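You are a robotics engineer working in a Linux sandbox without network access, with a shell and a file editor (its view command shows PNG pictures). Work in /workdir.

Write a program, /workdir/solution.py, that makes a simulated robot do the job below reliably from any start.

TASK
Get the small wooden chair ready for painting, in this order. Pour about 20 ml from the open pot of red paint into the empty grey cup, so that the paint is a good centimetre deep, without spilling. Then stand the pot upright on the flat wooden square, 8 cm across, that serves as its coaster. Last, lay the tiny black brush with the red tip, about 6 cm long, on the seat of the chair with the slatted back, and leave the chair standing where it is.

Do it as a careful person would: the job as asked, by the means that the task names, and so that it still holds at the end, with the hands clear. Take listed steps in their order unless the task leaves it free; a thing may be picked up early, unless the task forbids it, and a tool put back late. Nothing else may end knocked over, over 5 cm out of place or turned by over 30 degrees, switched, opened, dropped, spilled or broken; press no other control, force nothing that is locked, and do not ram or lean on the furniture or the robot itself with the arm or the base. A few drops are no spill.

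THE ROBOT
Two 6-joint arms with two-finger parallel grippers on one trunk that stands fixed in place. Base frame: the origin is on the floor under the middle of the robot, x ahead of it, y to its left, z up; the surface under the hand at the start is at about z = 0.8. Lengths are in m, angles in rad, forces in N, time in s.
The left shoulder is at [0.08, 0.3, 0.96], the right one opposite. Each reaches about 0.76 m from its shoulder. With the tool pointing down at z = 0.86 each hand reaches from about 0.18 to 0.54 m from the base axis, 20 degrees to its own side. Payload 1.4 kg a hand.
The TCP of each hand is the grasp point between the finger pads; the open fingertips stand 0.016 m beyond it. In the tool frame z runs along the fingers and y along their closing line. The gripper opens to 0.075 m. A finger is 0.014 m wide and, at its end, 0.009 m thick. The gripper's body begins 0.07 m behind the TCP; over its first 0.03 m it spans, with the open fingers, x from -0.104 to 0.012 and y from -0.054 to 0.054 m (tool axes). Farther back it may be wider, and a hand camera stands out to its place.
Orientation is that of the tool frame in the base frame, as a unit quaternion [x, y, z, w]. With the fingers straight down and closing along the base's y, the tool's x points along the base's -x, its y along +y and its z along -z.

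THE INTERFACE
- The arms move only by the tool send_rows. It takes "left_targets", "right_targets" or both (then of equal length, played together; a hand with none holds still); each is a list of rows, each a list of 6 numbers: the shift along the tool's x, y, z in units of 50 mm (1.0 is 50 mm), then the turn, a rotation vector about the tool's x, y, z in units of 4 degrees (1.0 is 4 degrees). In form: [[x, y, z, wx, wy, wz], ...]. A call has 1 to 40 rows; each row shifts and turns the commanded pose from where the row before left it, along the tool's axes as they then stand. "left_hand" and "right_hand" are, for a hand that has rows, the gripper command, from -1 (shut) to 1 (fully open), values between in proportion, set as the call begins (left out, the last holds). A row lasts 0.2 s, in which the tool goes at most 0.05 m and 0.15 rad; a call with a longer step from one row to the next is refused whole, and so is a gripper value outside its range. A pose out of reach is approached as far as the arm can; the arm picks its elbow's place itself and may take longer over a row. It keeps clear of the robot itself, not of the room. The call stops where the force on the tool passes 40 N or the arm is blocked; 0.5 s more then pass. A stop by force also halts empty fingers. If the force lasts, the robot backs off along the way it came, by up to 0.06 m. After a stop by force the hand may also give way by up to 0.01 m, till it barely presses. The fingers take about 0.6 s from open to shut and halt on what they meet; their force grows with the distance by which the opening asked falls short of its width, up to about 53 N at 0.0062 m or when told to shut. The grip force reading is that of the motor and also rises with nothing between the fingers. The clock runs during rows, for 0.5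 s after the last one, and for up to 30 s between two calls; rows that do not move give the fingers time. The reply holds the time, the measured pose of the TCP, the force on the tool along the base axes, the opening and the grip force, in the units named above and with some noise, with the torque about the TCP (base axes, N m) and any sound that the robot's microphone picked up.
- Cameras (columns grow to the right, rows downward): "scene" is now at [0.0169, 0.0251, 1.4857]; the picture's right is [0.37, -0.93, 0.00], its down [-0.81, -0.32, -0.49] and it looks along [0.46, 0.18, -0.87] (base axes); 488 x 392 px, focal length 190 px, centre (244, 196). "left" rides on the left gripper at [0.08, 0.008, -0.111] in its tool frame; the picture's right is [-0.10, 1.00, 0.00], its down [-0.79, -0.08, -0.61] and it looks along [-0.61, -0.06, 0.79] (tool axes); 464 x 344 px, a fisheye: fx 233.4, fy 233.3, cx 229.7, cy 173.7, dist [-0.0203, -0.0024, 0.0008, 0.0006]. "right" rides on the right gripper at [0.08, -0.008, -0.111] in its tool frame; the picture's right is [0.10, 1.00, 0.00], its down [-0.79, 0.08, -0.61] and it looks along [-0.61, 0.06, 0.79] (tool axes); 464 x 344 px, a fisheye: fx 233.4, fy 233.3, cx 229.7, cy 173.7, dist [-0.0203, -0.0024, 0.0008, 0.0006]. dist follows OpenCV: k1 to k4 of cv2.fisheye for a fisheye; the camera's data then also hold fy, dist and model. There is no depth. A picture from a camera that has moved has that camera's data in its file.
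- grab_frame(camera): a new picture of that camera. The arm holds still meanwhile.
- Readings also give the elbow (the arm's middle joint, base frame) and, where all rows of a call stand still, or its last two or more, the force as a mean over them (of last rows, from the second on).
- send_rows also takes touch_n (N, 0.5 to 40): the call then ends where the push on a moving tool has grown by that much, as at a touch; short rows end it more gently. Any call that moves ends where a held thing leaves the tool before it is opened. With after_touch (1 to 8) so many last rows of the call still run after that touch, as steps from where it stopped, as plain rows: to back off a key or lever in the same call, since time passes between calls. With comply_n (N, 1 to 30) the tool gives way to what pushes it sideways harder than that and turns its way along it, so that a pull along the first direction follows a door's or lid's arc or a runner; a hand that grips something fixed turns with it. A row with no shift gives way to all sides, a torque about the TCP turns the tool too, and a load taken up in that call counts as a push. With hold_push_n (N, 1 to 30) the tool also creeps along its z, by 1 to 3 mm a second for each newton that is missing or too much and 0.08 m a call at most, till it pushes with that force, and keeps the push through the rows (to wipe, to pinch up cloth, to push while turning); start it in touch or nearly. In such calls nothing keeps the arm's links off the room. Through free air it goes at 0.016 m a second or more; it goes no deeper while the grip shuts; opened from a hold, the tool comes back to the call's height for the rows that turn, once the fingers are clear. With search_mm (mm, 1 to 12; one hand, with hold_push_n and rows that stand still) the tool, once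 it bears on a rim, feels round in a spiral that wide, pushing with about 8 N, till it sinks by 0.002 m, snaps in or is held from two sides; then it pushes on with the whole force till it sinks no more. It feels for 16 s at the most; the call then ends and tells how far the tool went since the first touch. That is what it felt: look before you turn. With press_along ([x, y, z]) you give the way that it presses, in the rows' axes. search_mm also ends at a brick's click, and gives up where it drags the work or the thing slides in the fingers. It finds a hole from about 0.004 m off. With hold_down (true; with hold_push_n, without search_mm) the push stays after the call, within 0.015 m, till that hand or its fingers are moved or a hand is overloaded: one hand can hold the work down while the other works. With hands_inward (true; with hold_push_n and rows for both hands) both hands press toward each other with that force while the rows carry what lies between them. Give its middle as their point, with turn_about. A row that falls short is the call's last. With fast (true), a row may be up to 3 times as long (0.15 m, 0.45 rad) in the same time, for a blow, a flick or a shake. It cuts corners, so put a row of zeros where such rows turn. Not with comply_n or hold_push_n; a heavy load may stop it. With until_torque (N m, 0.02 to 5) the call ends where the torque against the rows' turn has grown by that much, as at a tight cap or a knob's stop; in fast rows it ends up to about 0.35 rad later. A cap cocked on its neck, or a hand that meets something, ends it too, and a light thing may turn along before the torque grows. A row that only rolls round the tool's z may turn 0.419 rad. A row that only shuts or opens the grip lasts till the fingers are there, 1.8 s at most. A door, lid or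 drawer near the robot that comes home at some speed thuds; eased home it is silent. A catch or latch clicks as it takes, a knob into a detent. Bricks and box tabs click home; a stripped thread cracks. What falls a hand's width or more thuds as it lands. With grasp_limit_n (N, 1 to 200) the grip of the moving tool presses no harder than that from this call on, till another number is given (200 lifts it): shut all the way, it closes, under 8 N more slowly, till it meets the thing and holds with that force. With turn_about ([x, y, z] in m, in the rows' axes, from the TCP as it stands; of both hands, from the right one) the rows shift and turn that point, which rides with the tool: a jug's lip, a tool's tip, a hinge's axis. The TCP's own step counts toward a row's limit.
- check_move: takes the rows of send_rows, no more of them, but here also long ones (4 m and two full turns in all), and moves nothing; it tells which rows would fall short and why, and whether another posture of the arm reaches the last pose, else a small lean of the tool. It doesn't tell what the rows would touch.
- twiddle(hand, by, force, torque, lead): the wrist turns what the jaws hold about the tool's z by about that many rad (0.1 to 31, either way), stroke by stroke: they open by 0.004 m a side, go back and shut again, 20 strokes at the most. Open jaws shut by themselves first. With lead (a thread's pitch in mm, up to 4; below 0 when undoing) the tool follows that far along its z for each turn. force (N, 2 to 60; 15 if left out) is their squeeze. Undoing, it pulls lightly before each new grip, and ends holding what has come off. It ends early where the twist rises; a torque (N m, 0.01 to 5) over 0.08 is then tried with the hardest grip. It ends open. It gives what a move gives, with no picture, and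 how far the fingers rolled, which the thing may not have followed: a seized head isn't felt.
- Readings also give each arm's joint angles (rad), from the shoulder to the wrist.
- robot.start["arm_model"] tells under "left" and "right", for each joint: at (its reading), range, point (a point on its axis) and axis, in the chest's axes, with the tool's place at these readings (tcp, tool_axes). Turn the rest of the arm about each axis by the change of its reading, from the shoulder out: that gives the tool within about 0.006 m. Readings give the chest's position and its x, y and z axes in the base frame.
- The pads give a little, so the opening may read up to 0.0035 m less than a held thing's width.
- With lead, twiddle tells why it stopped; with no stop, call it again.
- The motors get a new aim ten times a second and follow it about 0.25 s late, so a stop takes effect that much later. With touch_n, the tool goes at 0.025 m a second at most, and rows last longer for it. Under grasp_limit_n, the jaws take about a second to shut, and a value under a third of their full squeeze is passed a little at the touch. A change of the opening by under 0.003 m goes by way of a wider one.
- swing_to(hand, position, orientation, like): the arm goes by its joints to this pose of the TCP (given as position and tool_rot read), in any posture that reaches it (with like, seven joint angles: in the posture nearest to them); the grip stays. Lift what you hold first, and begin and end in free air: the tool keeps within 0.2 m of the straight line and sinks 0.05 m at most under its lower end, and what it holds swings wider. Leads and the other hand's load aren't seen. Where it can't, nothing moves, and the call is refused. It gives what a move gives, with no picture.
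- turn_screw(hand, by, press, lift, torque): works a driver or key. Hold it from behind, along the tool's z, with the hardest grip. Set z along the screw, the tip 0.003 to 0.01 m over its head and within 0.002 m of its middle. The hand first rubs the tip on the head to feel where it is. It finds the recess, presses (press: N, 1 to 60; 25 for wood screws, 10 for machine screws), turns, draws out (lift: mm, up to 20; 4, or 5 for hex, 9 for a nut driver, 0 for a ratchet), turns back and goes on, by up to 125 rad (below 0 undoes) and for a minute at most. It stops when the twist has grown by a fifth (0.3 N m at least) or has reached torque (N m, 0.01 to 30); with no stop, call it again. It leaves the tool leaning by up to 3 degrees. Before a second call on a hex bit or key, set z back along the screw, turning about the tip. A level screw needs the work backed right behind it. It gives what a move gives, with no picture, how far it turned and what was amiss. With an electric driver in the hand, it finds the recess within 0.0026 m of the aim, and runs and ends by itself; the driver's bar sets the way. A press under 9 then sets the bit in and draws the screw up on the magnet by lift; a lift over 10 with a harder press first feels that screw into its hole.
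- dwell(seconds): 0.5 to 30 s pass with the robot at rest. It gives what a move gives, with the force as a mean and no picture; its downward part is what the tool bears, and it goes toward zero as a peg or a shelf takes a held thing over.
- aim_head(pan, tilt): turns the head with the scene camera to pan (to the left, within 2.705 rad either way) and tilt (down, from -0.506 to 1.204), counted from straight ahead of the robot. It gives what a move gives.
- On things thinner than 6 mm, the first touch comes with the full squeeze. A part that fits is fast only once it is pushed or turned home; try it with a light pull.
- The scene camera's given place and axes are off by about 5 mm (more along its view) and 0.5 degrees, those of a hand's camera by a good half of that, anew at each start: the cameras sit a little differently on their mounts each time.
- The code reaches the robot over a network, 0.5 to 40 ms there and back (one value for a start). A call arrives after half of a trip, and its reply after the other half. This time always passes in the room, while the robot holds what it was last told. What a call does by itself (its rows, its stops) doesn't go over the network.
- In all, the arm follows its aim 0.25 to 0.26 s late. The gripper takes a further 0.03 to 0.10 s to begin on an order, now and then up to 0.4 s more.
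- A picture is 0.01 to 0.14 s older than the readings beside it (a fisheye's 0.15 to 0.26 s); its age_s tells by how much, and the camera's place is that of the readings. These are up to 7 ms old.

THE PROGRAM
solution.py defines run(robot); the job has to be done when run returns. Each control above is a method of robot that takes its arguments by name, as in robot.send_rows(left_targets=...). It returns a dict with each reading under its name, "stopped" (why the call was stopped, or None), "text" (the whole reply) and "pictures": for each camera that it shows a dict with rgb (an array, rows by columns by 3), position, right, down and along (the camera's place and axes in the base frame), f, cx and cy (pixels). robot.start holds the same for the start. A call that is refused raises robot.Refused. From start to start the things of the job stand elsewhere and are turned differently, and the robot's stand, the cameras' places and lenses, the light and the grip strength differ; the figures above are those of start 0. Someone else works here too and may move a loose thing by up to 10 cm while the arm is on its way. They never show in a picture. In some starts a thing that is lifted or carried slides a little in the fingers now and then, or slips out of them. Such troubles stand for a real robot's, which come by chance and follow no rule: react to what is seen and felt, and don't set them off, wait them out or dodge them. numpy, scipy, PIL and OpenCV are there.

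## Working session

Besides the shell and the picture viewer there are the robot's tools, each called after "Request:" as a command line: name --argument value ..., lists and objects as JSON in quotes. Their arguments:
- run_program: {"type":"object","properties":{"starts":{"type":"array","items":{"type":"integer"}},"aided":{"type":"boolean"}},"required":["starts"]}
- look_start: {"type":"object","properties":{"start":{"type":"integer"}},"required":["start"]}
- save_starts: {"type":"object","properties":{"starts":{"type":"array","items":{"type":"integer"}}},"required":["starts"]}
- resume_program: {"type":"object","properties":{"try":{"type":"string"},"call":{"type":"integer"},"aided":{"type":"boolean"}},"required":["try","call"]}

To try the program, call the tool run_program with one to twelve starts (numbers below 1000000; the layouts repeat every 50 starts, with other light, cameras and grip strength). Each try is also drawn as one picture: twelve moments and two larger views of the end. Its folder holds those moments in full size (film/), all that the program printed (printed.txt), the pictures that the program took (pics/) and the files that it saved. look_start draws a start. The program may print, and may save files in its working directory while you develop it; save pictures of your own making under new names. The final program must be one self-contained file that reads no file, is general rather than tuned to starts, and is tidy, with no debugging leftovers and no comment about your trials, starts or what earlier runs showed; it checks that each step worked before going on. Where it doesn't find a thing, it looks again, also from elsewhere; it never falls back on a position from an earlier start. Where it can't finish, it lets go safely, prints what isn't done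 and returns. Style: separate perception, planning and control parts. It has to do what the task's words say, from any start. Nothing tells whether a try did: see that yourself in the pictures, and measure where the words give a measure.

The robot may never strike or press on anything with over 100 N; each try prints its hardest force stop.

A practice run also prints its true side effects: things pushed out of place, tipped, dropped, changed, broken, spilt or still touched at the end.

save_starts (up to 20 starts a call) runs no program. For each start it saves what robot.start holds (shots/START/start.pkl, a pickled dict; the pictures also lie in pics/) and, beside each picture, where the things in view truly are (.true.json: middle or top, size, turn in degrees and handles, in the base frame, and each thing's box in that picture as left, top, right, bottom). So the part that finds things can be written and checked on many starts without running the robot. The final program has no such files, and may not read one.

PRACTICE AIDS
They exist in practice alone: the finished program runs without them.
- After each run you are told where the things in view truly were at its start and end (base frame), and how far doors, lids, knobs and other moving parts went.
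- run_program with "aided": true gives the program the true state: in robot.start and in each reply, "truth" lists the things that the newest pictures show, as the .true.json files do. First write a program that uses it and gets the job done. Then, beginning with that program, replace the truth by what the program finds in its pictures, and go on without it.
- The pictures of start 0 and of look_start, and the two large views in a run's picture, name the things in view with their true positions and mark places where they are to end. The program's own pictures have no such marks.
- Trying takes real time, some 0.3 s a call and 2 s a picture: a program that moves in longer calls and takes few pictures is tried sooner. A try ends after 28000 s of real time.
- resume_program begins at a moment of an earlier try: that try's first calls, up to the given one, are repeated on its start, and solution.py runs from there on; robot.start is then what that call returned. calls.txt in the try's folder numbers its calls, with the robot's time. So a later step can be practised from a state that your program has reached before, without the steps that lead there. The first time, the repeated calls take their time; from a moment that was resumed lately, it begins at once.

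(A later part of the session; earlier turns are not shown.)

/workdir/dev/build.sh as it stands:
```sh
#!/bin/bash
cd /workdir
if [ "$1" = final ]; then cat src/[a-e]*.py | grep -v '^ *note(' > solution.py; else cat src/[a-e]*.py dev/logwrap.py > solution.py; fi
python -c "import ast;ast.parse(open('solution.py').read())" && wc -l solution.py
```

```bash
cd /workdir && cat src/c2_plans.py src/d_control.py; cat dev/logwrap.py dev/sum.py
```

```text
FAR, NEAR = 0.10, 0.045
OPENINGS = {POT: FULL_OPENING, BRUSH: 0.024}
ALL_ROUND = rad(np.arange(-180, 180, 6))
ANYWHERE_A_CHAIR = Block(on_table(0.62, 0.0), (0.3, 1.0, CHAIR_HEIGHT + 0.01))
POUR_HEIGHT, LOWEST_CAMERA = 0.013, 0.04
FIRST_DROP_TILT, FULLEST_TILT = rad(41), rad(64)


@dataclass
class Grip:
    """A way of holding a thing: `hold` is its pose in the tool's frame."""
    side: str
    thing: Thing
    hold: Pose
    liking: float = 1.0

    @property
    def load(self):
        return np.column_stack([self.hold.points(self.thing.body[:, :3]), self.thing.body[:, 3]])

    def tool(self, pose):
        return pose @ self.hold.inverse()


def pot_grips(side):
    """From above for pouring, or pitched forward, higher up and less deep, for a long reach."""
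    for pitch in (5, 10, 15, 20, 25, 30, 36, 44, 50, 56):
        height, depth = (np.interp(pitch, [20, 56], ends) for ends in ([0.030, 0.034], [0.0, 0.008]))
        tool = Pose(height * UP, tool_rotation(0.0, rad(pitch))) @ Pose(-depth * UP)
        yield Grip(side, POT, tool.inverse())


def brush_grips(side):
    """Across the handle, with the fingertips on the table; best with both equally low."""
    for end, pitch, lean in itertools.product(rad([0, 180]), rad(np.arange(-20, 51, 10)), rad([0, -7, 7])):
        tips = Pose(vector(np.mean(BRUSH_HANDLE), 0.0, 0.005 * abs(np.sin(pitch))),
                    turn([lean, 0.0, 0.0]) @ tool_rotation(end, pitch))
        liking = np.exp(-(lean / 0.2) ** 2 - (pitch / 1.3) ** 2)
        yield Grip(side, BRUSH, (tips @ Pose(-FINGERTIP * UP)).inverse(), liking)


def standoff(side, tools, distance, most_lean):
    """The tools drawn back along their fingers, leaning outward as far as the reach needs it."""
    leans = np.linspace(0.0, most_lean, 5).reshape((-1,) + (1,) * tools.pos.ndim)
    rot = turn(leans * np.cross(heading(inverse(side, tools)[..., 0]), UP)) @ tools.rot
    poses = Pose(tools.pos - distance * rot[..., 2], rot)
    worth = np.minimum(joint_slack(inverse(side, poses)), 0.008 + 0.15 * distance) - 1e-3 * leans[..., 0]
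    return poses[(np.argmax(worth, axis=0), *np.indices(worth.shape[1:]))]


def pouring_pose(grip, cup, azimuth, tilt):
    """The pot, tipped back over the cup. Paint runs from its lip down its wall, so both the
    lip and the edge of the foot below it are kept over the cup's mouth. The pot is held
    higher while nothing runs, and where the hand's camera would come near the table."""
    height = CUP_HEIGHT + POUR_HEIGHT + np.interp(tilt, [rad(30), FIRST_DROP_TILT], [0.012, 0.0])
    pot = Pose(vector(POT_HEIGHT * np.sin(tilt) / 2, 0.0, height), pitched(tilt))
    pot = pot @ Pose(vector(POT_RADIUS, 0.0, 0.0))
    lift = np.maximum(LOWEST_CAMERA - grip.tool(pot).point(CAMERA_IN_TOOL)[..., 2:], 0.0)
    return Pose(cup.pos, align(UP, cup.axis(2)) @ yawed(azimuth)) @ pot.shifted(lift * UP)


def pot_capacity(tilt):
    """Millilitres that the pot can hold at a tilt."""
    radius, height = POT_INSIDE
    across = np.linspace(-1.0, 1.0, 201)
    depths = np.maximum(height - radius * (across + 1) * np.tan(tilt)[..., None], 0.0)
    return 4e6 * radius ** 2 * np.mean(np.sqrt(1 - across ** 2) * depths, axis=-1)


def tilt_for_more(tilt, amount):
    """The tilt at which so many more millilitres have left the pot than at the given one."""
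    tilts = rad(np.arange(80.0, 20.0, -1.0))
    return np.interp(pot_capacity(tilt) - amount, pot_capacity(tilts), tilts)


def thing_obstacles(thing, pose):
    """The shapes of a thing; the first is the one on which something may be set down."""
    if thing is CHAIR:
        return chair_obstacles(pose)
    if thing is COASTER:
        return [Block(pose, COASTER_HALF + (COASTER_HEIGHT,))]
    if thing is BRUSH:
        return [Block(pose, (BRUSH_HALF, BRUSH_RADIUS, 2 * BRUSH_RADIUS))]
    radius, height = (POT_RADIUS, POT_HEIGHT) if thing is POT else (CUP_RADIUS, CUP_HEIGHT)
    return [Post(pose.pos, radius, height + pose.pos[2] - TABLE_Z)]


class Planner:
    """Chooses grips, places and paths in a scene; every choice is rated from 0 to 1.
    A choice that is made again with `like`, the earlier pose, keeps near that if it can."""

    def __init__(self, scene):
        self.scene = scene

    def checker(self, side, opening, load=NO_LOAD, without=None, support=None, landmark=None):
        """`support` is TableTop or the thing that the load is to come near."""
        obstacles, supports = ROBOT_STAND + [WORKSPACE_EDGE], []
        (supports if support else obstacles).append(TableTop)
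        if CHAIR not in self.scene.poses:
            obstacles.append(ANYWHERE_A_CHAIR)
        for thing, pose in self.scene.poses.items():
            if thing is not without:
                top, *others = thing_obstacles(thing, pose)
                (supports if thing is support else obstacles).append(top)
                obstacles += others
        correction = self.scene.corrections[landmark].get(side) if landmark else None
        return Checker(side, obstacles, supports, self.scene.ground, opening, load, correction)

    def vantage(self, side, spot):
        """The best rating and tool pose for a look down at a spot of the table."""
        azimuths, pitches = grid(ALL_ROUND, rad([0, 10, 20, 30, 40]))
        rot = tool_rotation(azimuths, pitches)
        tools = Pose(on_table(*spot).pos + 0.25 * rot[..., 2] / rot[..., 2:, 2], rot)
        return best_of(tools, self.checker(side, FULL_OPENING).rate(tools) * np.cos(pitches) ** 3)

    def lookout(self, side, opening, load, tool, lean):
        """A pose well behind the tool's for the first close look. Till then the hand's place
        among the things is in doubt by centimetres, so it needs much room."""
        backs, asides, ups = grid([0.0, 0.03, 0.06], [0.0, -0.03, 0.03, -0.06, 0.06], [0.0, 0.02, 0.04])
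        tools = Pose(tool.pos + asides[:, None] * tool.axis(1) + ups[:, None] * UP, np.tile(tool.rot, (len(ups), 1, 1)))
        tools = standoff(side, tools, FAR, lean) @ Pose(-backs[:, None] * UP)
        liking = np.exp(-(backs + np.abs(asides) + ups) / 0.6)
        return best_of(tools, liking * self.checker(side, opening, load).rate(tools, 0.03))[1]

    def rate_setting(self, grip, poses, support=TableTop, landmark=None):
        """How well the hand can take or leave its thing at each of the poses."""
        checker = self.checker(grip.side, OPENINGS[grip.thing], grip.load, grip.thing, support, landmark)
        tools = grip.tool(poses)
        rating = checker.rate(tools)
        checker.correction = None
        for distance in (NEAR, FAR):
            usable = np.flatnonzero(rating)
            if len(usable):
                above = standoff(grip.side, tools[usable], distance, 3.5 * distance)
                rating[usable] = np.minimum(rating[usable], np.sqrt(checker.rate(above)))
        return rating

    def picking(self, grip, like=None):
        """The rating of the best way to take the thing where it stands, and its pose for that.
        The brush may be taken a little askew, since the closing fingers straighten it."""
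        pose = self.scene.poses[grip.thing]
        turns = ALL_ROUND if grip.thing is POT else rad([0, -8, 8, -16, 16, -24, 24])
        liking = grip.liking * (1.0 if grip.thing is POT else np.exp(-(turns / 0.6) ** 2))
        poses = pose @ Pose(np.zeros((len(turns), 3)), yawed(turns))
        support = COASTER if grip.thing is POT else CHAIR if pose.pos[2] > TABLE_Z + 0.03 else TableTop
        return best_of(poses, liking * self.rate_setting(grip, poses, support, grip.thing), like)

    def pouring(self, grip, like=None):
        """The best rating for pouring, and the pose in which the pot rests over the cup."""
        azimuths, rests = grid(ALL_ROUND, rad([18, 25, 32]))
        cup = self.scene.poses[CUP]
        checker = self.checker(grip.side, 2 * POT_RADIUS, grip.load, POT, CUP, CUP)
        poses = pouring_pose(grip, cup, azimuths, rests)
        resting = grip.tool(poses)
        stages = [resting, standoff(grip.side, resting, FAR, 0.0)]
        stages += [grip.tool(pouring_pose(grip, cup, azimuths, tilt + 0 * rests))
                   for tilt in (FIRST_DROP_TILT, FULLEST_TILT)]
        flatness = np.maximum([rad(150) - resting.tilt, rad(105) - stages[-1].tilt], 0.0)
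        liking = np.exp(-(flatness[0] / 0.7) ** 2 - (flatness[1] / 0.45) ** 2)
        return best_of(poses, liking * np.min([checker.rate(stage) for stage in stages], axis=0), like)

    def looking_into_cup(self, grip, like):
        """A pose of the pot beside the cup from which the hand's camera sees the paint in there."""
        azimuths, pitches, distances = grid(ALL_ROUND, rad([20, 30, 40]), [0.16, 0.2, 0.24, 0.28])
        eyes = self.scene.poses[CUP].pos + distances[:, None] * unit(1.15 * UP - heading(azimuths))
        tools = Pose(eyes + CUP_HEIGHT * UP, tool_rotation(azimuths, pitches)) @ Pose(-CAMERA_IN_TOOL)
        checker = self.checker(grip.side, 2 * POT_RADIUS, grip.load, landmark=CUP)
        return best_of(tools @ grip.hold, checker.rate(tools) * np.exp(-distances / 0.3), like)

    def standing_on_coaster(self, grip, like=None):
        coaster = self.scene.poses[COASTER]
        yaws, leans, short = grid(ALL_ROUND, rad([0, 5, 10]), [0.0, 0.005])
        places = coaster.point(COASTER_HEIGHT * UP) - short[:, None] * heading(yaws)
        poses = Pose(places + POT_RADIUS * np.sin(leans)[:, None] * UP, yawed(yaws) @ pitched(leans))
        liking = np.exp(-(leans / 0.15) ** 2 - (short / 0.008) ** 2)
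        return best_of(poses, liking * self.rate_setting(grip, poses, COASTER, COASTER), like)

    def laying_on_seat(self, grip, like=None):
        """The brush may lie any way round, and the hand may lean about it."""
        yaws, leans, ahead = grid(ALL_ROUND[::2], rad(np.arange(-30, 31, 10)), [0.004, 0.012])
        closing = grip.hold.inverse().axis(1)
        rolls = leans - np.arctan(closing[2] / closing[1])
        poses = self.scene.poses[CHAIR] @ Pose(vector(ahead, 0.0, SEAT_HEIGHT + BRUSH_RADIUS),
                                               yawed(yaws) @ turn(vector(rolls, 0.0, 0.0)))
        poses = poses @ Pose(-BRUSH.middle)
        liking = np.exp(-(leans / 0.6) ** 2 - (ahead / 0.03) ** 2)
        return best_of(poses, liking * self.rate_setting(grip, poses, CHAIR, CHAIR), like)

    def stopover(self, thing, takers, users):
        """A bare place at which one of the rated grips can leave the thing for one of the others:
        its rating, the first grip and the thing's pose there."""
        places = self.scene.ground.bare_places(0.045)
        places = places[np.random.default_rng(0).permutation(len(places))[:90]]
        index, yaws = grid(np.arange(len(places)), ALL_ROUND[::2])
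        poses = Pose(places[index], yawed(yaws))
        leave, take = (np.array([rating * grip.liking * self.rate_setting(grip, poses) for rating, grip in rated])
                       for rated in (takers, users))
        take = take.max(axis=0)
        if thing is POT:
            take = take.reshape(len(places), -1).max(axis=1)[index]
        origin = self.scene.poses.get(thing, self.scene.poses.get(CUP, poses[0])).pos
        rating = leave * take * np.exp(-norm(poses.pos - origin) / 2.0)
        first, best = np.unravel_index(np.argmax(rating), rating.shape)
        return rating[first, best], takers[first][1], poses[best]

    def setting_aside(self, grip, tool):
        """A pose at a bare place, near the hand if it can be, at which to leave its thing."""
        places = self.scene.ground.bare_places(0.04)
        index, yaws = grid(np.arange(len(places)), ALL_ROUND[::3])
        poses = Pose(places[index], yawed(yaws))
        return best_of(poses, self.rate_setting(grip, poses) * np.exp(-norm(poses.pos - tool.pos) / 0.5))[1]

    def fetching(self, thing, use, held=None):
        """The grip in which to take a thing for a use and, where no one grip serves well
        enough for both, the pose at which it is to be set down and taken anew; else None."""
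        grips = [grip for side in SIDES for grip in (pot_grips if thing is POT else brush_grips)(side)]
        takers = [(1.0, held)] if held else best_rated([(self.picking(grip)[0], grip) for grip in grips], 16)
        rating, grip = max(((taking * use(grip)[0], grip) for taking, grip in takers),
                           key=lambda rated: rated[0], default=(0.0, None))
        if rating < 0.4 and takers:
            level = [grip for grip in grips if grip.liking > 0.7 and grip.hold.rot[1, 1] > 0.999]
            users = best_rated([(use(grip)[0], grip) for grip in level], 4)
            relayed, first, pose = self.stopover(thing, takers[:4], users) if users else (0.0, None, None)
            if 0.7 * relayed > rating:
                return first, pose
        return grip if rating > 0.0 else None, None


def best_of(poses, ratings, like=None):
    nearness = 1.0 if like is None else 1.0 + np.exp(-(turn_between(like, poses) / 0.6) ** 2)
    best = np.argmax(ratings * nearness)
    return ratings[best], poses[best]


def best_rated(rated, count):
    return sorted((pair for pair in rated if pair[0] > 0), key=lambda pair: -pair[0])[:count]


# ======================================================================================
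# Control: moving the soft arms exactly, gripping and feeling for a surface
# ======================================================================================

class Trouble(Exception):
    """A step did not go as planned; the caller may look again and retry."""


BRISK, CARRY, GENTLE, TIPPING = 0.028, 0.014, 0.006, 0.0025


class Arm:
    """One arm. Each joint sags under its load and, through friction, trails its command by a
    dead band that grows with that load. The command is therefore led by the sag and by the
    band in the direction of travel; what is left over is learnt on the way as a bias.
    A nearly straight arm sways if its elbow moves fast, so the elbow's step a row is limited.
    `offset` is how far the readings were last seen to lie from the head's view of the scene."""

    SAG = np.array([0.0, 0.005, 0.002, 0.075, 0.06, 0.0])
    BAND = np.array([0.003, 0.004, 0.003, 0.003, 0.004, 0.004])
    BAND_GROWTH = np.array([0.0, 0.0105, 0.009, 0.072, 0.08, 0.0])
    ELBOW_STEP = ([0.5, 1.1], [0.012, 0.1])
    ROW_SHIFT, ROW_TURN, MOST_ROWS = 0.05, rad(4.0), 40

    def __init__(self, robot, side):
        self.robot, self.side = robot, side
        self.reading = robot.start
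        self.command = self.pose
        self.bias, self.excess = np.zeros(6), np.zeros(6)
        self.grip, self.offset = None, np.zeros(3)

    @property
    def pose(self):
        rot = Rotation.from_quat(self.reading[f"{self.side}_tool_rot"]).as_matrix()
        return Pose(np.array(self.reading[f"{self.side}_position"]), rot)

    @property
    def joints(self):
        return inverse(self.side, self.pose)

    @property
    def opening(self):
        return self.reading[f"{self.side}_gripper_width"]

    @property
    def load(self):
        return self.grip.load if self.grip else NO_LOAD

    @property
    def held(self):
        return Balls(self.pose.points(self.load[:, :3]), self.load[:, 3])

    @property
    def holds_pot(self):
        return bool(self.grip) and self.grip.thing is POT

    @property
    def parked(self):
        return np.abs(self.joints - inverse(self.side, parked_pose(self.side)))[:3].max() < 0.1

    def _sag_and_band(self, joints):
        moment = gravity_load(self.side, joints, 0.25 if self.holds_pot else 0.0)
        return self.bias + self.SAG * moment, self.BAND + self.BAND_GROWTH * np.abs(moment)

    def _lead(self):
        """How far each joint's command is ahead of the joint beyond the sag, and its band."""
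        sag, band = self._sag_and_band(self.joints)
        return inverse(self.side, self.command) - self.joints - sag, band

    def wait(self, seconds):
        self.reading = self.robot.dwell(seconds=seconds)

    def _send(self, rows, **options):
        self.reading = self.robot.send_rows(**{f"{self.side}_targets": rows}, **options)
        fell_short = "out of reach" in self.reading["text"]
        if self.reading["stopped"] or fell_short:
            self.command, self.bias = self.pose, np.zeros(6)
            raise Trouble(f"the {self.side} arm stopped: {self.reading['stopped'] or 'out of reach'}")

    def _command_joints(self, joints):
        """Sends a sequence of commanded joint vectors as rows of tool steps."""
        rows, ends = [], []
        last = self.command
        for pose in (forward(self.side, q) for q in joints):
            twist = turn_vector(last.rot.T @ pose.rot)
            parts = int(max(norm(pose.pos - last.pos) / 0.048, norm(twist) / 0.145)) + 1
            stride = (pose.pos - last.pos) / parts
            for _ in range(parts):
                row = np.concatenate([last.rot.T @ stride / self.ROW_SHIFT,
                                      twist / parts / self.ROW_TURN])
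                last = Pose(last.pos + stride, last.rot @ turn(twist / parts))
                rows.append(row.tolist())
                ends.append(last)
        for first in range(0, len(rows), self.MOST_ROWS):
            batch = rows[first:first + self.MOST_ROWS]
            self.command = ends[first + len(batch) - 1]
            self._send(batch)

    def follow(self, path, pace=BRISK, learning=0.3):
        """Moves along a joint path from where the arm is; pace is the longest step a row."""
        start = self.joints
        path = np.vstack([start, path])
        if joint_slack(path).min() < min(joint_slack(start), 0.0) - 0.002:
            raise Trouble(f"the way leads out of the {self.side} arm's reach")
        tool = forward(self.side, path)
        stretching = np.abs(np.diff(path[:, 2])) / np.interp(path[1:, 2], *self.ELBOW_STEP)
        strides = np.max([norm(np.diff(tool.pos, axis=0)), 0.25 * turn_between(tool[:-1], tool[1:]),
                          pace * stretching], axis=0)
        length = np.concatenate([[0.0], np.cumsum(strides + 1e-9)])
        count = int(np.ceil(length[-1] / pace)) + 4
        speed = np.minimum(np.minimum(np.arange(1, count + 1) / 2.5, (np.arange(count, 0, -1) / 6) ** 1.5), 1.0)
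        marks = np.cumsum(speed) / speed.sum() * length[-1]
        wanted = np.stack([np.interp(marks, length, path[:, i]) for i in range(6)], axis=1)

        senses = [np.clip(np.divide(*self._lead()), -1.0, 1.0)]
        for stride in np.diff(np.vstack([start, wanted]), axis=0):
            senses.append(np.clip(senses[-1] + np.clip(stride / 0.0015, -1.0, 1.0), -1.0, 1.0))
        sag, band = self._sag_and_band(wanted)
        self._command_joints(np.clip(wanted + sag + senses[1:] * band,
                                     JOINT_LOW - [0.04, 0.04, 0.1, 0.04, 0.04, 0.03], JOINT_HIGH + 0.035))
        note("moved", pace, (self.pose.pos - tool.pos[-1]) * 1000, length[-1] * 1000, learning)

        lead, band = self._lead()
        beyond = np.abs(lead) > band
        slid = (np.abs(senses[-1]) > 0.99) & (np.abs(self.joints - start) > 0.003)
        excess = lead - band * np.sign(np.where(beyond, lead, senses[-1]))
        self.excess = np.clip(excess, -0.012, 0.012) * (beyond | slid)
        self.bias += learning * self.excess

    def settle(self, goal, tolerance):
        for _ in range(2):
            if norm(self.pose.pos - goal.pos) < tolerance and turn_between(self.pose, goal) < 8 * tolerance:
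                break
            self.bias += 0.4 * self.excess
            self.follow([inverse(self.side, goal)], GENTLE)

    def line(self, goal, pace=CARRY, tolerance=None):
        """Moves the tool straight to the goal, and settles there if a tolerance is given."""
        self.follow(inverse(self.side, straight_line(self.pose, goal))[1:], pace)
        if tolerance:
            self.settle(goal, tolerance)

    def lower_until_touch(self, goal, beyond, step=0.0025):
        """Steps down through the goal till the tool no longer follows; True on a touch."""
        height = self.pose.pos[2]
        while height > goal.pos[2] - beyond:
            height -= step
            level = Pose(vector(goal.pos[0], goal.pos[1], height), goal.rot)
            self.follow([inverse(self.side, level)], GENTLE, learning=0.0)
            if self.pose.pos[2] - height > 0.0042:
                return True
        return False

    def ease(self, lift):
        """Takes back the command to `lift` above the place where the tool rests."""
        self.follow([inverse(self.side, self.pose.shifted(lift * UP))], GENTLE, learning=0.0)

    def set_opening(self, width):
        self._send([[0.0] * 6], **{f"{self.side}_hand": float(2 * width / FULL_OPENING - 1)})

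    def let_go(self, width):
        self.grip = None
        self.set_opening(width)

    def squeeze(self, force):
        self._send([[0.0] * 6], grasp_limit_n=force, **{f"{self.side}_hand": -1.0})


# ---- development only: logging wrapper ----
import pickle as _pickle, time as _time
_NAMES={'pot':'pot of red paint','cup':'paint mixing cup','coaster':'seat blank','brush':'stubby brush','chair':'small wooden chair'}
class _Logged:
    def __init__(s, robot):
        s._r=robot; s.start=robot.start; s.Refused=robot.Refused; s.log=[('start',None,robot.start)]; s.notes=[]; s.lines=[]
    def __getattr__(s, name):
        f=getattr(s._r,name)
        def call(**k):
            r=f(**k); s.log.append((name,k,r)); return r
        return call
def _plain(x):
    if isinstance(x,Pose): return ('pose',x.pos,x.rot)
    if isinstance(x,Thing): return x.name
    if isinstance(x,Sighting): return ('sighting',_plain(x.pose),x.score,x.visible)
    if isinstance(x,Arm): return ('arm',x.side,_plain(x.pose),x.opening,x.grip and _plain(x.grip))
    if isinstance(x,Grip): return ('grip',x.side,x.thing.name,_plain(x.hold))
    if isinstance(x,dict): return {_plain(k):_plain(v) for k,v in x.items()}
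    return x
def note(kind,*a):
    i=len(LOG.log)-1; LOG.notes.append((i,kind,[_plain(x) for x in a]))
    if kind=='moved': return
    f=lambda v,d=1: np.array2string(np.round(np.asarray(v,float),d),separator=',',suppress_small=True).replace(' ','')
    if kind in('sight','hold'):
        t,e,s,arm=a
        txt=f'{t.name} '+('NONE' if s is None else f'{s.score:.2f} vis {s.visible:.2f} d{f((s.pose.point(t.middle)-e.point(t.middle))*1000)} r{f(np.degrees(turn_vector(s.pose.rot@e.rot.T)))}')+f' w{arm.opening*1000:.1f}'
    elif kind=='fetch':
        g,st=a; t=g.hold.inverse(); txt=f"{g.thing.name} {g.side} pitch {np.degrees(np.pi-t.tilt):.0f} lean {np.degrees(np.arcsin(t.rot[2,1])):.0f} stop {None if st is None else f(st.pos,2)}"
    elif kind=='scene': txt=' '.join(f'{t.name}{f([*p.pos[:2]*1000,np.degrees(p.yaw)],0)}' for t,p in a[0].items())
    else: txt=' '.join(x if isinstance(x,str) else 'None' if x is None else f(x,4 if np.abs(x).max()<.1 else 1) for x in a)
    LOG.lines.append(f'[{i}] {kind} {txt}')
_run=run
_print=print
def run(robot):
    global print
    lr=_Logged(robot); globals()['LOG']=lr
    def print(*a,**k):
        lr.lines.append(f'[{len(lr.log)-1}] '+' '.join(map(str,a)))
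        if not str(a[0]).startswith('Done'): _print(f'[{len(lr.log)-1}]',*a,**k)
    t0=_time.process_time()
    try: _run(lr)
    finally:
        _pickle.dump(lr.log,open('log.pkl','wb')); _pickle.dump(lr.notes,open('notes.pkl','wb')); open('notes.txt','w').write('\n'.join(lr.lines)+f'\ncpu {_time.process_time()-t0:.0f}\n')
from dev.view import *
import re
def summary(name):
    R=Run(name); T=open(f'runs/{name}/notes.txt').read().split('\n')
    keep=[l for l in T if re.search(r'NONE|fetch|touch|depth|on coaster|on seat|Trying|Not done|cpu',l)]
    print('==',name,' | '.join(re.sub(r' +',' ',l).replace('fetch ','').replace('pitch ','p').replace('lean ','l').replace(' stop None','') for l in keep))
if __name__=='__main__':
    for d in sorted(glob.glob(f'runs/{sys.argv[1]}*'),key=lambda x:int(x.split('start')[1])): summary(d[5:])
```

```bash
cd /workdir && export OMP_NUM_THREADS=1 OPENBLAS_NUM_THREADS=1 && dev/build.sh && cat dev/h1.py && time python -m dev.h1 chair 2>&1 | tail -30; ls runs
```

```text
1972 solution.py
# wide search in hand pictures: true and false finds
from dev.heads import *
from multiprocessing import Pool
def jobs():
    J=[('S',s,side) for s in list(range(50,70))[::1] for side in ('left','right')][::3]
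    for name in ['015_start14','015_start1','015_start15','015_start13','011_start10','011_start17','010_start12','010_start16','010_start18','010_start19']:
        R=Run(name); last=-99; n=0
        for j,m,e,p,a in R.sights(kinds=('sight',)):
            if j-last>25 and n<4: J.append(('R',name,j)); last=j; n+=1
        if name in('015_start14','015_start1'): J+=[('R',name,j) for j,_ in frames(R.L,'left',283)[:3]]
    return J
def one(job):
    if job[0]=='S': st=load(job[1]); sh=st['pictures'][job[2]]; T=truth(job[1]); rd=st; side=job[2]
    else:
        L=logpics(job[1]); side=L[job[2]][1]['camera']; sh=pic(L,job[2]); T=alltruth(L,job[2]); rd=next(r for n,k,r in L[job[2]::-1] if f'{side}_position' in r)
    tool=Pose(np.array(rd[f'{side}_position']),Rotation.from_quat(rd[f'{side}_tool_rot']).as_matrix()); w=rd[f'{side}_gripper_width']; h=hand_balls(w)
    P=Picture(sh,Balls(tool.points(h[:,:3]),h[:,3]+.002)); held=.04<w<.05
    if held: P=P.behind(Balls(tool.pos[None],np.array([.036])))
    out=[]; sc=Scene()
    for t in [MODELS[n] for n in sys.argv[1].split(',')]:
        if held and t is POT or t is BRUSH and w<.01: continue
        tp=tpose(T,t.name); t0=time.process_time(); ax=P.camera.axis(2); spot=(P.camera.pos+ax*(TABLE_Z-P.camera.pos[2])/min(ax[2],-.5))[:2] if tp is None or visible_outline(P,t,tp)[2]<.85 or norm(tp.pos-P.camera.pos)>.45 else tp.pos[:2]+np.random.default_rng(0).normal(size=2)*.04
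        C=close_candidates(P,t,spot,.14)
        ok=lambda x:tp is not None and norm(x.pose.pos-tp.pos)<.06 and (t is not CHAIR or abs(wrap(x.pose.yaw-tp.yaw))<.4)
        vis=0 if tp is None else visible_outline(P,t,tp)[2]; bad=sorted([x for x in C if not ok(x)],key=lambda x:-x.merit)
        near=bad and min(T.values(),key=lambda o:norm(bad[0].pose.pos[:2]-o['centre'][:2]))
        out.append((t.name,job,vis,0 if tp is None else norm(tp.pos-P.camera.pos),max([x.merit for x in C if ok(x)]+[0]),bad[0].merit if bad else 0,bad and (near['name'],int(1000*norm(bad[0].pose.pos[:2]-near['centre'][:2])),float(round(bad[0].visible,1))),time.process_time()-t0))
    return out
if __name__=='__main__':
    with Pool(2) as p: O=sum(p.map(one,jobs(),1),[])
    pickle.dump(O,open('dev/h1.pkl','wb'))
    for t in [MODELS[n] for n in sys.argv[1].split(',')]:
        o=[x for x in O if x[0]==t.name]; v=[x for x in o if x[2]>.85 and x[3]<.45]; th=t.least_scores[1]
        print(t.name,len(o),'visible',len(v),'found',sum(x[4]>max(th,x[5]) for x in v),np.percentile([x[4] for x in v],[10,30,50]),'t %.1f'%np.mean([x[7] for x in o]))
        print('  missed',' '.join(f"{str(x[1][1])[-2:]}:{x[1][2]}({x[4]:.2f})" for x in v if x[4]<=max(th,x[5])))
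        print('  false',' '.join(f"{str(x[1][1])[-2:]}:{x[1][2]}({x[5]:.2f} {x[6][0][-12:]} {x[6][1]} v{x[6][2]})" for x in o if x[5]>max(th,x[4])))
numpy/_core/fromnumeric.py:3860: RuntimeWarning: Mean of empty slice.
  return _methods._mean(a, axis=axis, dtype=dtype,
numpy/_core/_methods.py:144: RuntimeWarning: invalid value encountered in scalar divide
  ret = ret.dtype.type(ret / rcount)
chair 60 visible 7 found 5 [0.194 0.381 0.403] t 16.1
  missed 12:63(0.32) 12:89(0.00)
  false 10:61(0.35 of red paint 9 v0.9) 12:89(0.38 wooden chair 18 v0.9)
002_start0
003_start13
004_start13
005_start13
006_start0
006_start1
007_start1
007_start10
007_start2
007_start3
007_start4
007_start5
007_start6
007_start7
007_start8
007_start9
008_start11
009_start12
009_start13
009_start16
009_start18
009_start19
010_start12
010_start13
010_start16
010_start18
010_start19
011_start10
011_start13
011_start14
011_start17
012_start13
013_start13
014_start13
015_start1
015_start13
015_start14
015_start15
real	8m27.110s
user	16m5.408s
sys	0m1.126s
```

Request:
run_program --starts '[14,1,0,2]' --aided true

```text
start 14: the program ran to its end; ended at 482 s after 193 calls; force stops 0; side effects: none; picture: runs/019_start14/film.png
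truly, at the start (base frame, m): pot of red paint middle [0.495, -0.119, 0.823], turned 135.0 degrees; paint mixing cup middle [0.639, 0.091, 0.823], turned 57.0 degrees; seat blank middle [0.686, -0.279, 0.804], turned 140.0 degrees; stubby brush middle [0.518, 0.136, 0.802], turned 106.0 degrees; small wooden chair middle [0.629, 0.213, 0.885], turned 10.0 degrees; rinsing glass middle [0.715, 0.355, 0.846], turned 180.0 degrees; lid of the green paint middle [0.72, 0.245, 0.845], turned 180.0 degrees; pot of green paint middle [0.72, 0.245, 0.823], turned 180.0 degrees; lid of the red paint middle [0.75, 0.15, 0.806], turned -180.0 degrees; model table middle [0.76, 0.475, 0.85], turned 172.0 degrees; lid of the blue paint middle [0.8, 0.245, 0.845], turned 180.0 degrees; pot of blue paint middle [0.8, 0.245, 0.823], turned 180.0 degrees
truly, at the end (base frame, m): pot of red paint middle [0.68, -0.275, 0.832], turned 135.0 degrees; paint mixing cup middle [0.639, 0.091, 0.823], turned 57.0 degrees; seat blank middle [0.686, -0.279, 0.804], turned 139.0 degrees; stubby brush middle [0.616, 0.236, 0.873], turned 161.0 degrees; small wooden chair middle [0.63, 0.213, 0.885], turned 10.0 degrees
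truly, parts that move: teach arm fore link turns from 0 (shut) to 100 (open) degrees: 0 at the start, 0 to 0 on the way, 0 at the end; teach arm hand turns from 0 (shut) to 110 (open) degrees: 0 at the start, 0 to 0 on the way, 0 at the end; teach arm upper link turns from 0 (shut) to 60 (open) degrees: -0 at the start, -0 to -0 on the way, -0 at the end; teach arm swivel turns from 0 (shut) to -45 (open) degrees: -0 at the start, -0 to -0 on the way, -0 at the end; turntable plate turns from 0 (shut) to 90 (open) degrees: 0 at the start, 0 to 0 on the way, 0 at the end

start 1: the program ran to its end; ended at 1104 s after 330 calls; force stops 0; side effects: arm brush is still touched; picture: runs/019_start1/film.png
truly, at the start (base frame, m): pot of red paint middle [0.571, -0.218, 0.823], turned -3.0 degrees; paint mixing cup middle [0.466, 0.088, 0.823], turned -106.0 degrees; seat blank middle [0.636, -0.124, 0.804], turned 45.0 degrees; stubby brush middle [0.61, 0.081, 0.802], turned 15.0 degrees; small wooden chair middle [0.579, 0.17, 0.885], turned 34.0 degrees; rinsing glass middle [0.715, 0.305, 0.846], turned 180.0 degrees; lid of the green paint middle [0.72, 0.195, 0.845], turned 180.0 degrees; pot of green paint middle [0.72, 0.195, 0.823], turned 180.0 degrees; model table middle [0.76, 0.425, 0.85], turned 172.0 degrees; lid of the red paint middle [0.75, 0.1, 0.806], turned -180.0 degrees; lid of the blue paint middle [0.8, 0.195, 0.845], turned 180.0 degrees; pot of blue paint middle [0.8, 0.195, 0.823], turned 180.0 degrees
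truly, at the end (base frame, m): pot of red paint middle [0.641, -0.125, 0.832], turned -21.0 degrees; paint mixing cup middle [0.466, 0.088, 0.823], turned -106.0 degrees; seat blank middle [0.636, -0.124, 0.804], turned 45.0 degrees; stubby brush middle [0.267, 0.176, 1.172], turned 3.0 degrees; small wooden chair middle [0.579, 0.17, 0.885], turned 34.0 degrees
truly, parts that move: teach arm fore link turns from 0 (shut) to 100 (open) degrees: 0 at the start, 0 to 0 on the way, 0 at the end; teach arm upper link turns from 0 (shut) to 60 (open) degrees: -0 at the start, -0 to -0 on the way, -0 at the end; teach arm swivel turns from 0 (shut) to -45 (open) degrees: -0 at the start, -0 to -0 on the way, -0 at the end; teach arm hand turns from 0 (shut) to 110 (open) degrees: 0 at the start, 0 to 0 on the way, 0 at the end
[155] Trying again: no grip on the pot suits its use.
[191] Trying again: the left arm cannot reach the brush like this.
[219] Trying again: the chair is not where it was expected.
[236] Trying again: the chair is not where it was expected.
[253] Trying again: the chair is not where it was expected.
[270] Trying again: the chair is not where it was expected.
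[287] Trying again: the chair is not where it was expected.
[304] Trying again: the chair is not where it was expected.
[321] Trying again: the chair is not where it was expected.
[322] Trying again: the way leads out of the left arm's reach.
[323] Trying again: the way leads out of the left arm's reach.
[324] Trying again: the way leads out of the left arm's reach.
[325] Trying again: the way leads out of the left arm's reach.
[326] Trying again: the way leads out of the left arm's reach.
[327] Trying again: the way leads out of the left arm's reach.
[328] Trying again: the way leads out of the left arm's reach.
[329] Trying again: the way leads out of the left arm's reach.
[330] Not done: laying the brush on the chair.

start 0: the program ran to its end; ended at 455 s after 190 calls; force stops 0; side effects: none; picture: runs/019_start0/film.png
truly, at the start (base frame, m): pot of red paint middle [0.578, 0.046, 0.823], turned -86.0 degrees; paint mixing cup middle [0.493, 0.056, 0.823], turned 173.0 degrees; seat blank middle [0.521, -0.163, 0.804], turned 19.0 degrees; stubby brush middle [0.364, 0.058, 0.802], turned 25.0 degrees; small wooden chair middle [0.56, 0.399, 0.885], turned 83.0 degrees; rinsing glass middle [0.665, 0.355, 0.846], turned 180.0 degrees; lid of the green paint middle [0.67, 0.245, 0.845], turned 180.0 degrees; pot of green paint middle [0.67, 0.245, 0.823], turned 180.0 degrees; lid of the red paint middle [0.7, 0.15, 0.806], turned -180.0 degrees; lid of the blue paint middle [0.75, 0.245, 0.845], turned 180.0 degrees; model table middle [0.71, 0.475, 0.85], turned 172.0 degrees; pot of blue paint middle [0.75, 0.245, 0.823], turned 180.0 degrees; red art brush middle [0.825, 0.315, 0.805], turned 3.0 degrees
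truly, at the end (base frame, m): pot of red paint middle [0.525, -0.161, 0.832], turned -178.0 degrees; paint mixing cup middle [0.493, 0.056, 0.823], turned 173.0 degrees; seat blank middle [0.521, -0.163, 0.804], turned 19.0 degrees; stubby brush middle [0.54, 0.394, 0.873], turned 64.0 degrees; small wooden chair middle [0.558, 0.4, 0.885], turned 83.0 degrees
truly, parts that move: teach arm fore link turns from 0 (shut) to 100 (open) degrees: 0 at the start, 0 to 0 on the way, 0 at the end; teach arm upper link turns from 0 (shut) to 60 (open) degrees: -0 at the start, -0 to -0 on the way, -0 at the end; teach arm hand turns from 0 (shut) to 110 (open) degrees: 0 at the start, 0 to 0 on the way, 0 at the end

start 2: the program ran to its end; ended at 369 s after 152 calls; force stops 0; side effects: none; picture: runs/019_start2/film.png
truly, at the start (base frame, m): pot of red paint middle [0.403, -0.118, 0.823], turned 170.0 degrees; paint mixing cup middle [0.439, 0.0, 0.823], turned 91.0 degrees; seat blank middle [0.664, -0.064, 0.804], turned -99.0 degrees; stubby brush middle [0.401, 0.135, 0.802], turned -106.0 degrees; small wooden chair middle [0.523, 0.38, 0.885], turned 31.0 degrees; rinsing glass middle [0.665, 0.355, 0.846], turned 180.0 degrees; lid of the green paint middle [0.67, 0.245, 0.845], turned 180.0 degrees; pot of green paint middle [0.67, 0.245, 0.823], turned 180.0 degrees; lid of the red paint middle [0.7, 0.15, 0.806], turned -180.0 degrees; model table middle [0.71, 0.475, 0.85], turned 172.0 degrees; lid of the blue paint middle [0.75, 0.245, 0.845], turned 180.0 degrees; pot of blue paint middle [0.75, 0.245, 0.823], turned 180.0 degrees; red art brush middle [0.825, 0.315, 0.805], turned 3.0 degrees
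truly, at the end (base frame, m): pot of red paint middle [0.665, -0.065, 0.832], turned 169.0 degrees; paint mixing cup middle [0.439, 0.0, 0.823], turned 90.0 degrees; seat blank middle [0.664, -0.064, 0.804], turned -99.0 degrees; stubby brush middle [0.516, 0.396, 0.873], turned -121.0 degrees; small wooden chair middle [0.521, 0.38, 0.885], turned 31.0 degrees
truly, parts that move: teach arm fore link turns from 0 (shut) to 100 (open) degrees: 0 at the start, 0 to 0 on the way, 0 at the end; teach arm hand turns from 0 (shut) to 110 (open) degrees: 0 at the start, 0 to 0 on the way, 0 at the end; teach arm upper link turns from 0 (shut) to 60 (open) degrees: -0 at the start, -0 to -0 on the way, -0 at the end; teach arm swivel turns from 0 (shut) to -45 (open) degrees: -0 at the start, -0 to -0 on the way, -0 at the end
```

```bash
cd /workdir && python -m dev.sum 019; sed -n '1,400p' runs/019_start1/notes.txt | grep -v 'hold\|tilt' | cut -c1-170 | head -150
```

```text
== 019_start0 [10] pot left p30 l0 stop [0.44,0.18,0.8] | [39] touch [1.5,-0.1,-0.4] | [47] pot left p5 l0 | [71] sight cup NONE w45.8 | [78] depth 53.5 14.8 15.9 | [93] depth 59.4 20.1 20.7 | [97] pot left p2 l0 stop [0.41,0.,0.8] | [113] touch [1.8,-0.6,-1.6] | [121] pot right p36 l0 | [147] touch [1.4,1.7,0.3] | [152] on coaster [5.,-3.5,11.5] 0.8 | [155] brush left p10 l0 | [158] sight cup NONE w23.8 | [183] touch [0.5,0.3,2.6] | [188] on seat [10.,8.1,72.8] -104.2 | cpu 79
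== 019_start1 [10] pot right p5 l0 | [41] depth 52.7 13.5 14. | [56] depth 59.5 20. 20.4 | [60] pot right p4 l-0 stop [0.47,-0.09,0.8] | [77] touch [-0.,-0.7,-0.1] | [85] pot right p15 l0 stop [0.53,-0.24,0.8] | [112] touch [1.2,0.5,0.4] | [120] pot right p10 l0 stop [0.47,-0.15,0.8] | [148] touch [-0.5,0.5,-0.2] | [155] Trying again: no grip on the pot suits its use. | [157] pot right p44 l0 | [180] touch [3.8,0.2,2.8] | [185] on coaster [-0.1,2.6,11.] 1.6 | [188] brush left p40 l0 | [191] Trying again: the left arm cannot reach the brush like this. | [196] brush left p41 l7 | [219] sight chair NONE w3.2 | [219] Trying again: the chair is not where it was expected. | [229] brush left p41 l7 | [236] sight chair NONE w3.2 | [236] Trying again: the chair is not where it was expected. | [246] brush left p41 l7 | [253] sight chair NONE w3.2 | [253] Trying again: the chair is not where it was expected. | [263] brush left p41 l7 | [270] sight chair NONE w3.2 | [270] Trying again: the chair is not where it was expected. | [280] brush left p41 l7 | [287] sight chair NONE w3.2 | [287] Trying again: the chair is not where it was expected. | [297] brush left p41 l7 | [304] sight chair NONE w3.2 | [304] Trying again: the chair is not where it was expected. | [314] brush left p41 l7 | [321] sight chair NONE w3.2 | [321] Trying again: the chair is not where it was expected. | [322] Trying again: the way leads out of the left arm's reach. | [323] Trying again: the way leads out of the left arm's reach. | [324] Trying again: the way leads out of the left arm's reach. | [325] Trying again: the way leads out of the left arm's reach. | [326] Trying again: the way leads out of the left arm's reach. | [327] Trying again: the way leads out of the left arm's reach. | [328] Trying again: the way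 leads out of the left arm's reach. | [329] Trying again: the way leads out of the left arm's reach. | [330] Not done: laying the brush on the chair. | cpu 430
== 019_start2 [10] pot right p5 l0 | [43] depth 52.6 13.2 13.2 | [60] depth 60.1 20.5 20.7 | [64] pot right p4 l0 stop [0.41,-0.21,0.8] | [77] touch [-1.1,0.2,2.1] | [85] pot right p50 l0 | [106] touch [1.8,-0.3,6.9] | [111] on coaster [-1.8,0.6,7.9] 0.7 | [114] brush left p0 l0 | [145] touch [1.,0.8,-2.3] | [150] on seat [12.1,-4.1,69.8] 117.7 | cpu 71
== 019_start14 [19] pot right p30 l0 stop [0.47,0.03,0.8] | [45] touch [2.7,2.,-0.4] | [54] pot left p20 l0 | [85] depth 52.4 13.6 14.9 | [100] depth 59. 19.9 20.8 | [104] pot left p20 l-0 stop [0.47,0.12,0.8] | [114] touch [0.5,-0.3,9.7] | [122] pot right p44 l0 | [150] touch [4.4,-0.2,-1.1] | [155] on coaster [3.1,2.2,7.5] 2.3 | [158] brush left p40 l0 | [161] sight chair NONE w24.0 | [186] touch [4.1,0.4,-0.] | [191] on seat [20.,5.1,70.3] 61.1 | cpu 117
[1] travel 45. 36.6 79.2
[3] travel 45. 30.7 30.7
[6] scene pot[561.,-224.,-5.] cup[458.,84.,-9.] coaster[626.,-129.,-44.] brush[603.,75.,13.] chair[567.,170.,121.]
[6] travel 45. 45.2 55.3
[9] travel 45. 45.2 79.2
[10] scene pot[561.,-224.,-5.] cup[458.,84.,-9.] coaster[626.,-129.,-44.] brush[603.,75.,13.] chair[567.,170.,123.]
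[10] fetch pot right pitch 5 lean 0 stop None
[11] travel 45. 58.2 58.2
[13] sight pot 0.44 vis 1.00 d[10.4,12.,-3.3] r[0.6,0.5,0.] w75.1
[13] replan 0.4 6.
[13] travel 45. 19. 19.
[15] sight pot 0.44 vis 1.00 d[-0.2,-2.,0.6] r[0.5,0.1,-0.] w75.1
[17] sight pot 0.47 vis 1.00 d[0.8,-0.5,1.4] r[0.1,-0.2,-0.] w75.1
[22] travel 45. 21.4 106.6
[24] sight cup 0.76 vis 1.00 d[8.6,12.7,-5.] r[1.9,1.8,-0.] w46.1
[24] sight chair 0.56 vis 0.90 d[-0.2,1.8,5.7] r[0.3,-0.7,1.5] w46.1
[24] replan 0.8 6.
[24] travel 45. 60.6 60.6
[26] sight cup 0.72 vis 1.00 d[1.5,-2.5,0.7] r[1.5,0.2,-0.] w46.1
[28] sight cup 0.72 vis 1.00 d[2.6,-3.3,3.4] r[-0.6,-2.3,-0.1] w46.1
[30] sight cup 0.78 vis 0.92 d[-1.1,-6.4,4.4] r[-1.6,1.1,0.] w46.1
[32] sight cup 0.79 vis 0.92 d[-0.3,-3.4,1.4] r[-0.8,0.3,0.] w46.1
[34] sight cup 0.75 vis 0.90 d[-0.3,-1.5,0.6] r[-0.3,-0.3,-0.] w45.9
[36] sight cup 0.73 vis 0.89 d[0.2,-0.9,0.1] r[-0.,-0.2,-0.] w45.9
[39] sight cup 0.77 vis 1.00 d[-2.6,1.5,1.] r[-0.5,1.,0.] w45.9
[41] sight cup 0.76 vis 1.00 d[-1.3,0.7,0.6] r[-0.3,0.6,0.] w45.9
[41] depth 52.7 13.5 14.
[43] sight cup 0.74 vis 0.94 d[1.,-1.3,0.4] r[-0.1,0.3,0.] w45.9
[45] sight cup 0.80 vis 0.92 d[0.6,-0.6,-0.3] r[-0.2,-0.3,-0.] w45.9
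[47] sight cup 0.74 vis 0.90 d[0.6,-0.4,-0.2] r[0.3,-0.4,-0.] w45.9
[49] sight cup 0.75 vis 0.88 d[0.3,0.8,-0.5] r[-0.2,-0.5,-0.] w45.9
[54] sight cup 0.75 vis 1.00 d[-2.6,1.4,0.7] r[-0.3,1.2,0.] w45.9
[56] sight cup 0.75 vis 1.00 d[-1.3,0.7,0.3] r[-0.1,0.5,0.] w45.9
[56] depth 59.5 20. 20.4
[58] Done: pouring the paint.
[59] scene cup[458.,84.,-9.] coaster[626.,-129.,-44.] brush[603.,75.,13.] chair[566.,172.,125.]
[60] scene cup[458.,84.,-9.] coaster[626.,-129.,-44.] brush[603.,75.,13.] chair[566.,172.,125.]
[60] fetch pot right pitch 4 lean -0 stop [0.47,-0.09,0.8]
[60] travel 45. 53.4 60.6
[77] touch [-0.,-0.7,-0.1]
[78] eased [0.5,0.,2.2]
[81] sight pot 0.44 vis 1.00 d[3.5,-0.5,-0.6] r[1.1,0.8,0.] w74.9
[83] travel 45. 98.6 98.6
[85] scene cup[458.,84.,-9.] coaster[626.,-129.,-44.] brush[603.,75.,13.] chair[566.,172.,125.] pot[470.,-90.,108.]
[85] fetch pot right pitch 15 lean 0 stop [0.53,-0.24,0.8]
[86] travel 45. 66.5 66.5
[88] sight pot 0.50 vis 1.00 d[0.9,0.7,-2.1] r[0.8,1.1,-0.] w74.9
[88] sight cup 0.71 vis 0.88 d[4.5,6.7,0.2] r[-0.3,1.,0.] w74.9
[88] replan 0.7 0.
[88] travel 45. 16.6 16.6
[90] sight pot 0.58 vis 1.00 d[2.2,-3.7,1.5] r[0.1,0.8,0.] w74.9
[92] sight pot 0.56 vis 1.00 d[0.7,-1.4,-0.7] r[-0.2,0.,0.] w74.9
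[97] travel 45. 19.3 59.8
[112] touch [1.2,0.5,0.4]
[113] eased [1.,0.6,1.4]
[116] sight pot 0.64 vis 1.00 d[-0.9,2.2,-0.1] r[0.9,1.5,-0.] w75.0
[118] travel 45. 107.4 107.4
[120] scene cup[463.,91.,-9.] coaster[626.,-129.,-44.] brush[603.,75.,13.] chair[566.,172.,125.] pot[530.,-240.,-12.]
[120] fetch pot right pitch 10 lean 0 stop [0.47,-0.15,0.8]
[121] travel 45. 54.4 55.5
[123] sight pot 0.51 vis 1.00 d[2.3,9.2,-2.9] r[0.8,0.8,-0.] w75.0
[123] replan 0.7 0.
[123] travel 45. 17. 17.
[125] sight pot 0.54 vis 1.00 d[0.1,-5.8,2.] r[0.1,0.3,0.] w75.0
[127] sight pot 0.54 vis 1.00 d[0.3,-1.1,-0.] r[0.1,0.1,-0.] w75.0
[132] travel 45. 21.4 60.8
[148] touch [-0.5,0.5,-0.2]
[149] eased [-1.6,-0.1,1.5]
[152] sight pot 0.53 vis 1.00 d[1.8,-4.1,-0.3] r[1.,1.4,0.] w74.7
[154] travel 45. 100.9 100.9
[155] Trying again: no grip on the pot suits its use.
[156] scene cup[463.,91.,-9.] coaster[626.,-129.,-44.] brush[603.,75.,13.] chair[566.,172.,125.] pot[470.,-150.,48.]
[157] scene cup[463.,91.,-9.] coaster[626.,-129.,-44.] brush[603.,75.,13.] chair[566.,172.,125.] pot[470.,-150.,48.]
[157] fetch pot right pitch 44 lean 0 stop None
[158] travel 45. 65.1 70.6
[160] sight pot 0.64 vis 1.00 d[-5.2,-4.3,-4.8] r[0.7,2.,-0.] w74.7
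[160] replan 0.7 0.
[160] travel 45. 23. 23.
[162] sight pot 0.69 vis 1.00 d[1.7,-2.5,0.7] r[0.7,0.7,-0.] w74.7
[164] sight pot 0.68 vis 1.00 d[1.4,0.7,1.3] r[0.,-0.1,-0.] w74.7
[169] travel 45. 20.7 64.3
[171] sight coaster 0.79 vis 0.91 d[3.2,3.,1.8] r[0.2,0.4,-0.2] w45.1
[171] replan 1. 0.
[171] travel 45. 23.1 23.1
[173] sight coaster 0.73 vis 0.77 d[2.1,-0.9,-0.1] r[-0.,-0.,0.] w45.1
[175] sight coaster 0.71 vis 0.70 d[9.5,-1.,-3.6] r[1.6,0.3,1.4] w45.1
[180] touch [3.8,0.2,2.8]
[181] eased [2.6,-0.1,3.5]
[184] sight pot 0.65 vis 1.00 d[-2.2,2.4,-0.9] r[-1.4,0.8,0.] w75.1
[185] on coaster [-0.1,2.6,11.] 1.6
[185] Done: standing the pot on its coaster.
[186] travel 45. 103.8 103.8
[188] scene cup[463.,91.,-9.] coaster[626.,-129.,-44.] brush[603.,75.,13.] chair[566.,172.,125.] pot[626.,-129.,12.]
[188] fetch brush left pitch 40 lean 0 stop None
[189] travel 45. 48.6 67.7
[191] sight brush 0.84 vis 1.00 d[17.3,-4.1,2.9] r[0.1,-0.4,3.1] w24.0
[191] sight cup 0.69 vis 0.80 d[-6.1,-0.4,-6.3] r[-2.,0.7,-0.] w24.0
[191] sight chair 0.49 vis 0.78 d[-1.,1.1,-2.3] r[-1.1,-1.,-4.] w24.0
[191] replan 0. 16.
[191] Trying again: the left arm cannot reach the brush like this.
[193] travel 45. 74.3 88.4
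[196] scene cup[457.,91.,-9.] coaster[626.,-129.,-44.] brush[603.,75.,13.] chair[565.,173.,121.] pot[626.,-129.,12.]
[196] fetch brush left pitch 41 lean 7 stop None
[197] travel 45. 47.1 65.1
[199] sight brush 0.86 vis 1.00 d[16.3,-3.6,1.9] r[0.,-0.2,2.9] w24.0
[199] sight cup 0.66 vis 0.72 d[-2.6,-1.6,-4.7] r[-1.8,0.3,-0.] w24.0
[199] sight chair 0.42 vis 0.96 d[-2.5,-0.5,-2.2] r[-0.7,-1.4,0.3] w24.0
[199] replan 0.0248 0.
[199] travel 45. 16.6 16.6
[201] sight brush 0.84 vis 1.00 d[2.2,4.8,-0.5] r[0.3,-1.1,-0.1] w24.0
[203] sight brush 0.75 vis 1.00 d[4.2,1.7,-0.8] r[0.2,-0.7,0.3] w24.0
[213] travel 45. 21.3 76.7
[215] sight chair 0.44 vis 0.78 d[18.4,-1.2,5.] r[-0.6,-1.4,2.3] w3.2
[215] sight cup 0.67 vis 1.00 d[-2.3,-5.1,-2.2] r[-0.5,0.7,-0.] w3.2
[215] replan 0.6 0.
[215] travel 45. 33. 33.
[217] sight chair 0.38 vis 0.79 d[-0.8,0.2,-0.7] r[-0.3,-0.7,0.2] w3.2
[219] sight chair NONE w3.2
[219] Trying again: the chair is not where it was expected.
[222] travel 45. 25.9 80.6
[225] scene cup[451.,84.,-9.] coaster[626.,-129.,-44.] pot[626.,-129.,12.] chair[567.,170.,121.]
[225] travel 45. 31.9 56.3
[228] travel 45. 30.7 30.7
[229] scene cup[451.,84.,-9.] coaster[626.,-129.,-44.] pot[626.,-129.,12.] chair[567.,170.,124.]
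[229] fetch brush left pitch 41 lean 7 stop None
[229] travel 45. 64.5 64.5
[232] sight chair 0.49 vis 0.88 d[14.4,-2.2,4.2] r[-0.5,-1.5,-0.5] w3.2
[232] sight cup 0.66 vis 0.83 d[7.9,-7.2,-1.9] r[-0.7,0.9,-0.] w3.2
[232] replan 0.6 0.
[232] travel 45. 32.8 32.8
[234] sight chair 0.39 vis 0.73 d[-1.8,3.8,-0.5] r[-0.4,-0.7,0.5] w3.2
[236] sight chair NONE w3.2
[236] Trying again: the chair is not where it was expected.
[239] travel 45. 28.4 76.
[242] scene cup[459.,77.,-9.] coaster[626.,-129.,-44.] pot[626.,-129.,12.] chair[566.,170.,121.]
[242] travel 45. 31.5 56.3
[245] travel 45. 30.7 30.7
[246] scene cup[459.,77.,-9.] coaster[626.,-129.,-44.] pot[626.,-129.,12.] chair[566.,170.,124.]
[246] fetch brush left pitch 41 lean 7 stop None
[246] travel 45. 64.5 64.5
[249] sight chair 0.50 vis 0.88 d[14.5,-2.1,4.3] r[-0.5,-1.4,-0.7] w3.2
[249] sight cup 0.69 vis 0.82 d[0.5,-0.7,-2.7] r[-0.8,0.3,-0.] w3.2
[249] replan 0.6 0.
[249] travel 45. 32.8 32.8
[251] sight chair 0.38 vis 0.74 d[-0.5,2.8,0.6] r[-0.3,-1.,0.2] w3.2
[253] sight chair NONE w3.2
[253] Trying again: the chair is not where it was expected.
[256] travel 45. 28.6 76.6
[259] scene cup[460.,77.,-9.] coaster[626.,-129.,-44.] pot[626.,-129.,12.] chair[567.,170.,121.]
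[259] travel 45. 31.8 56.3
```

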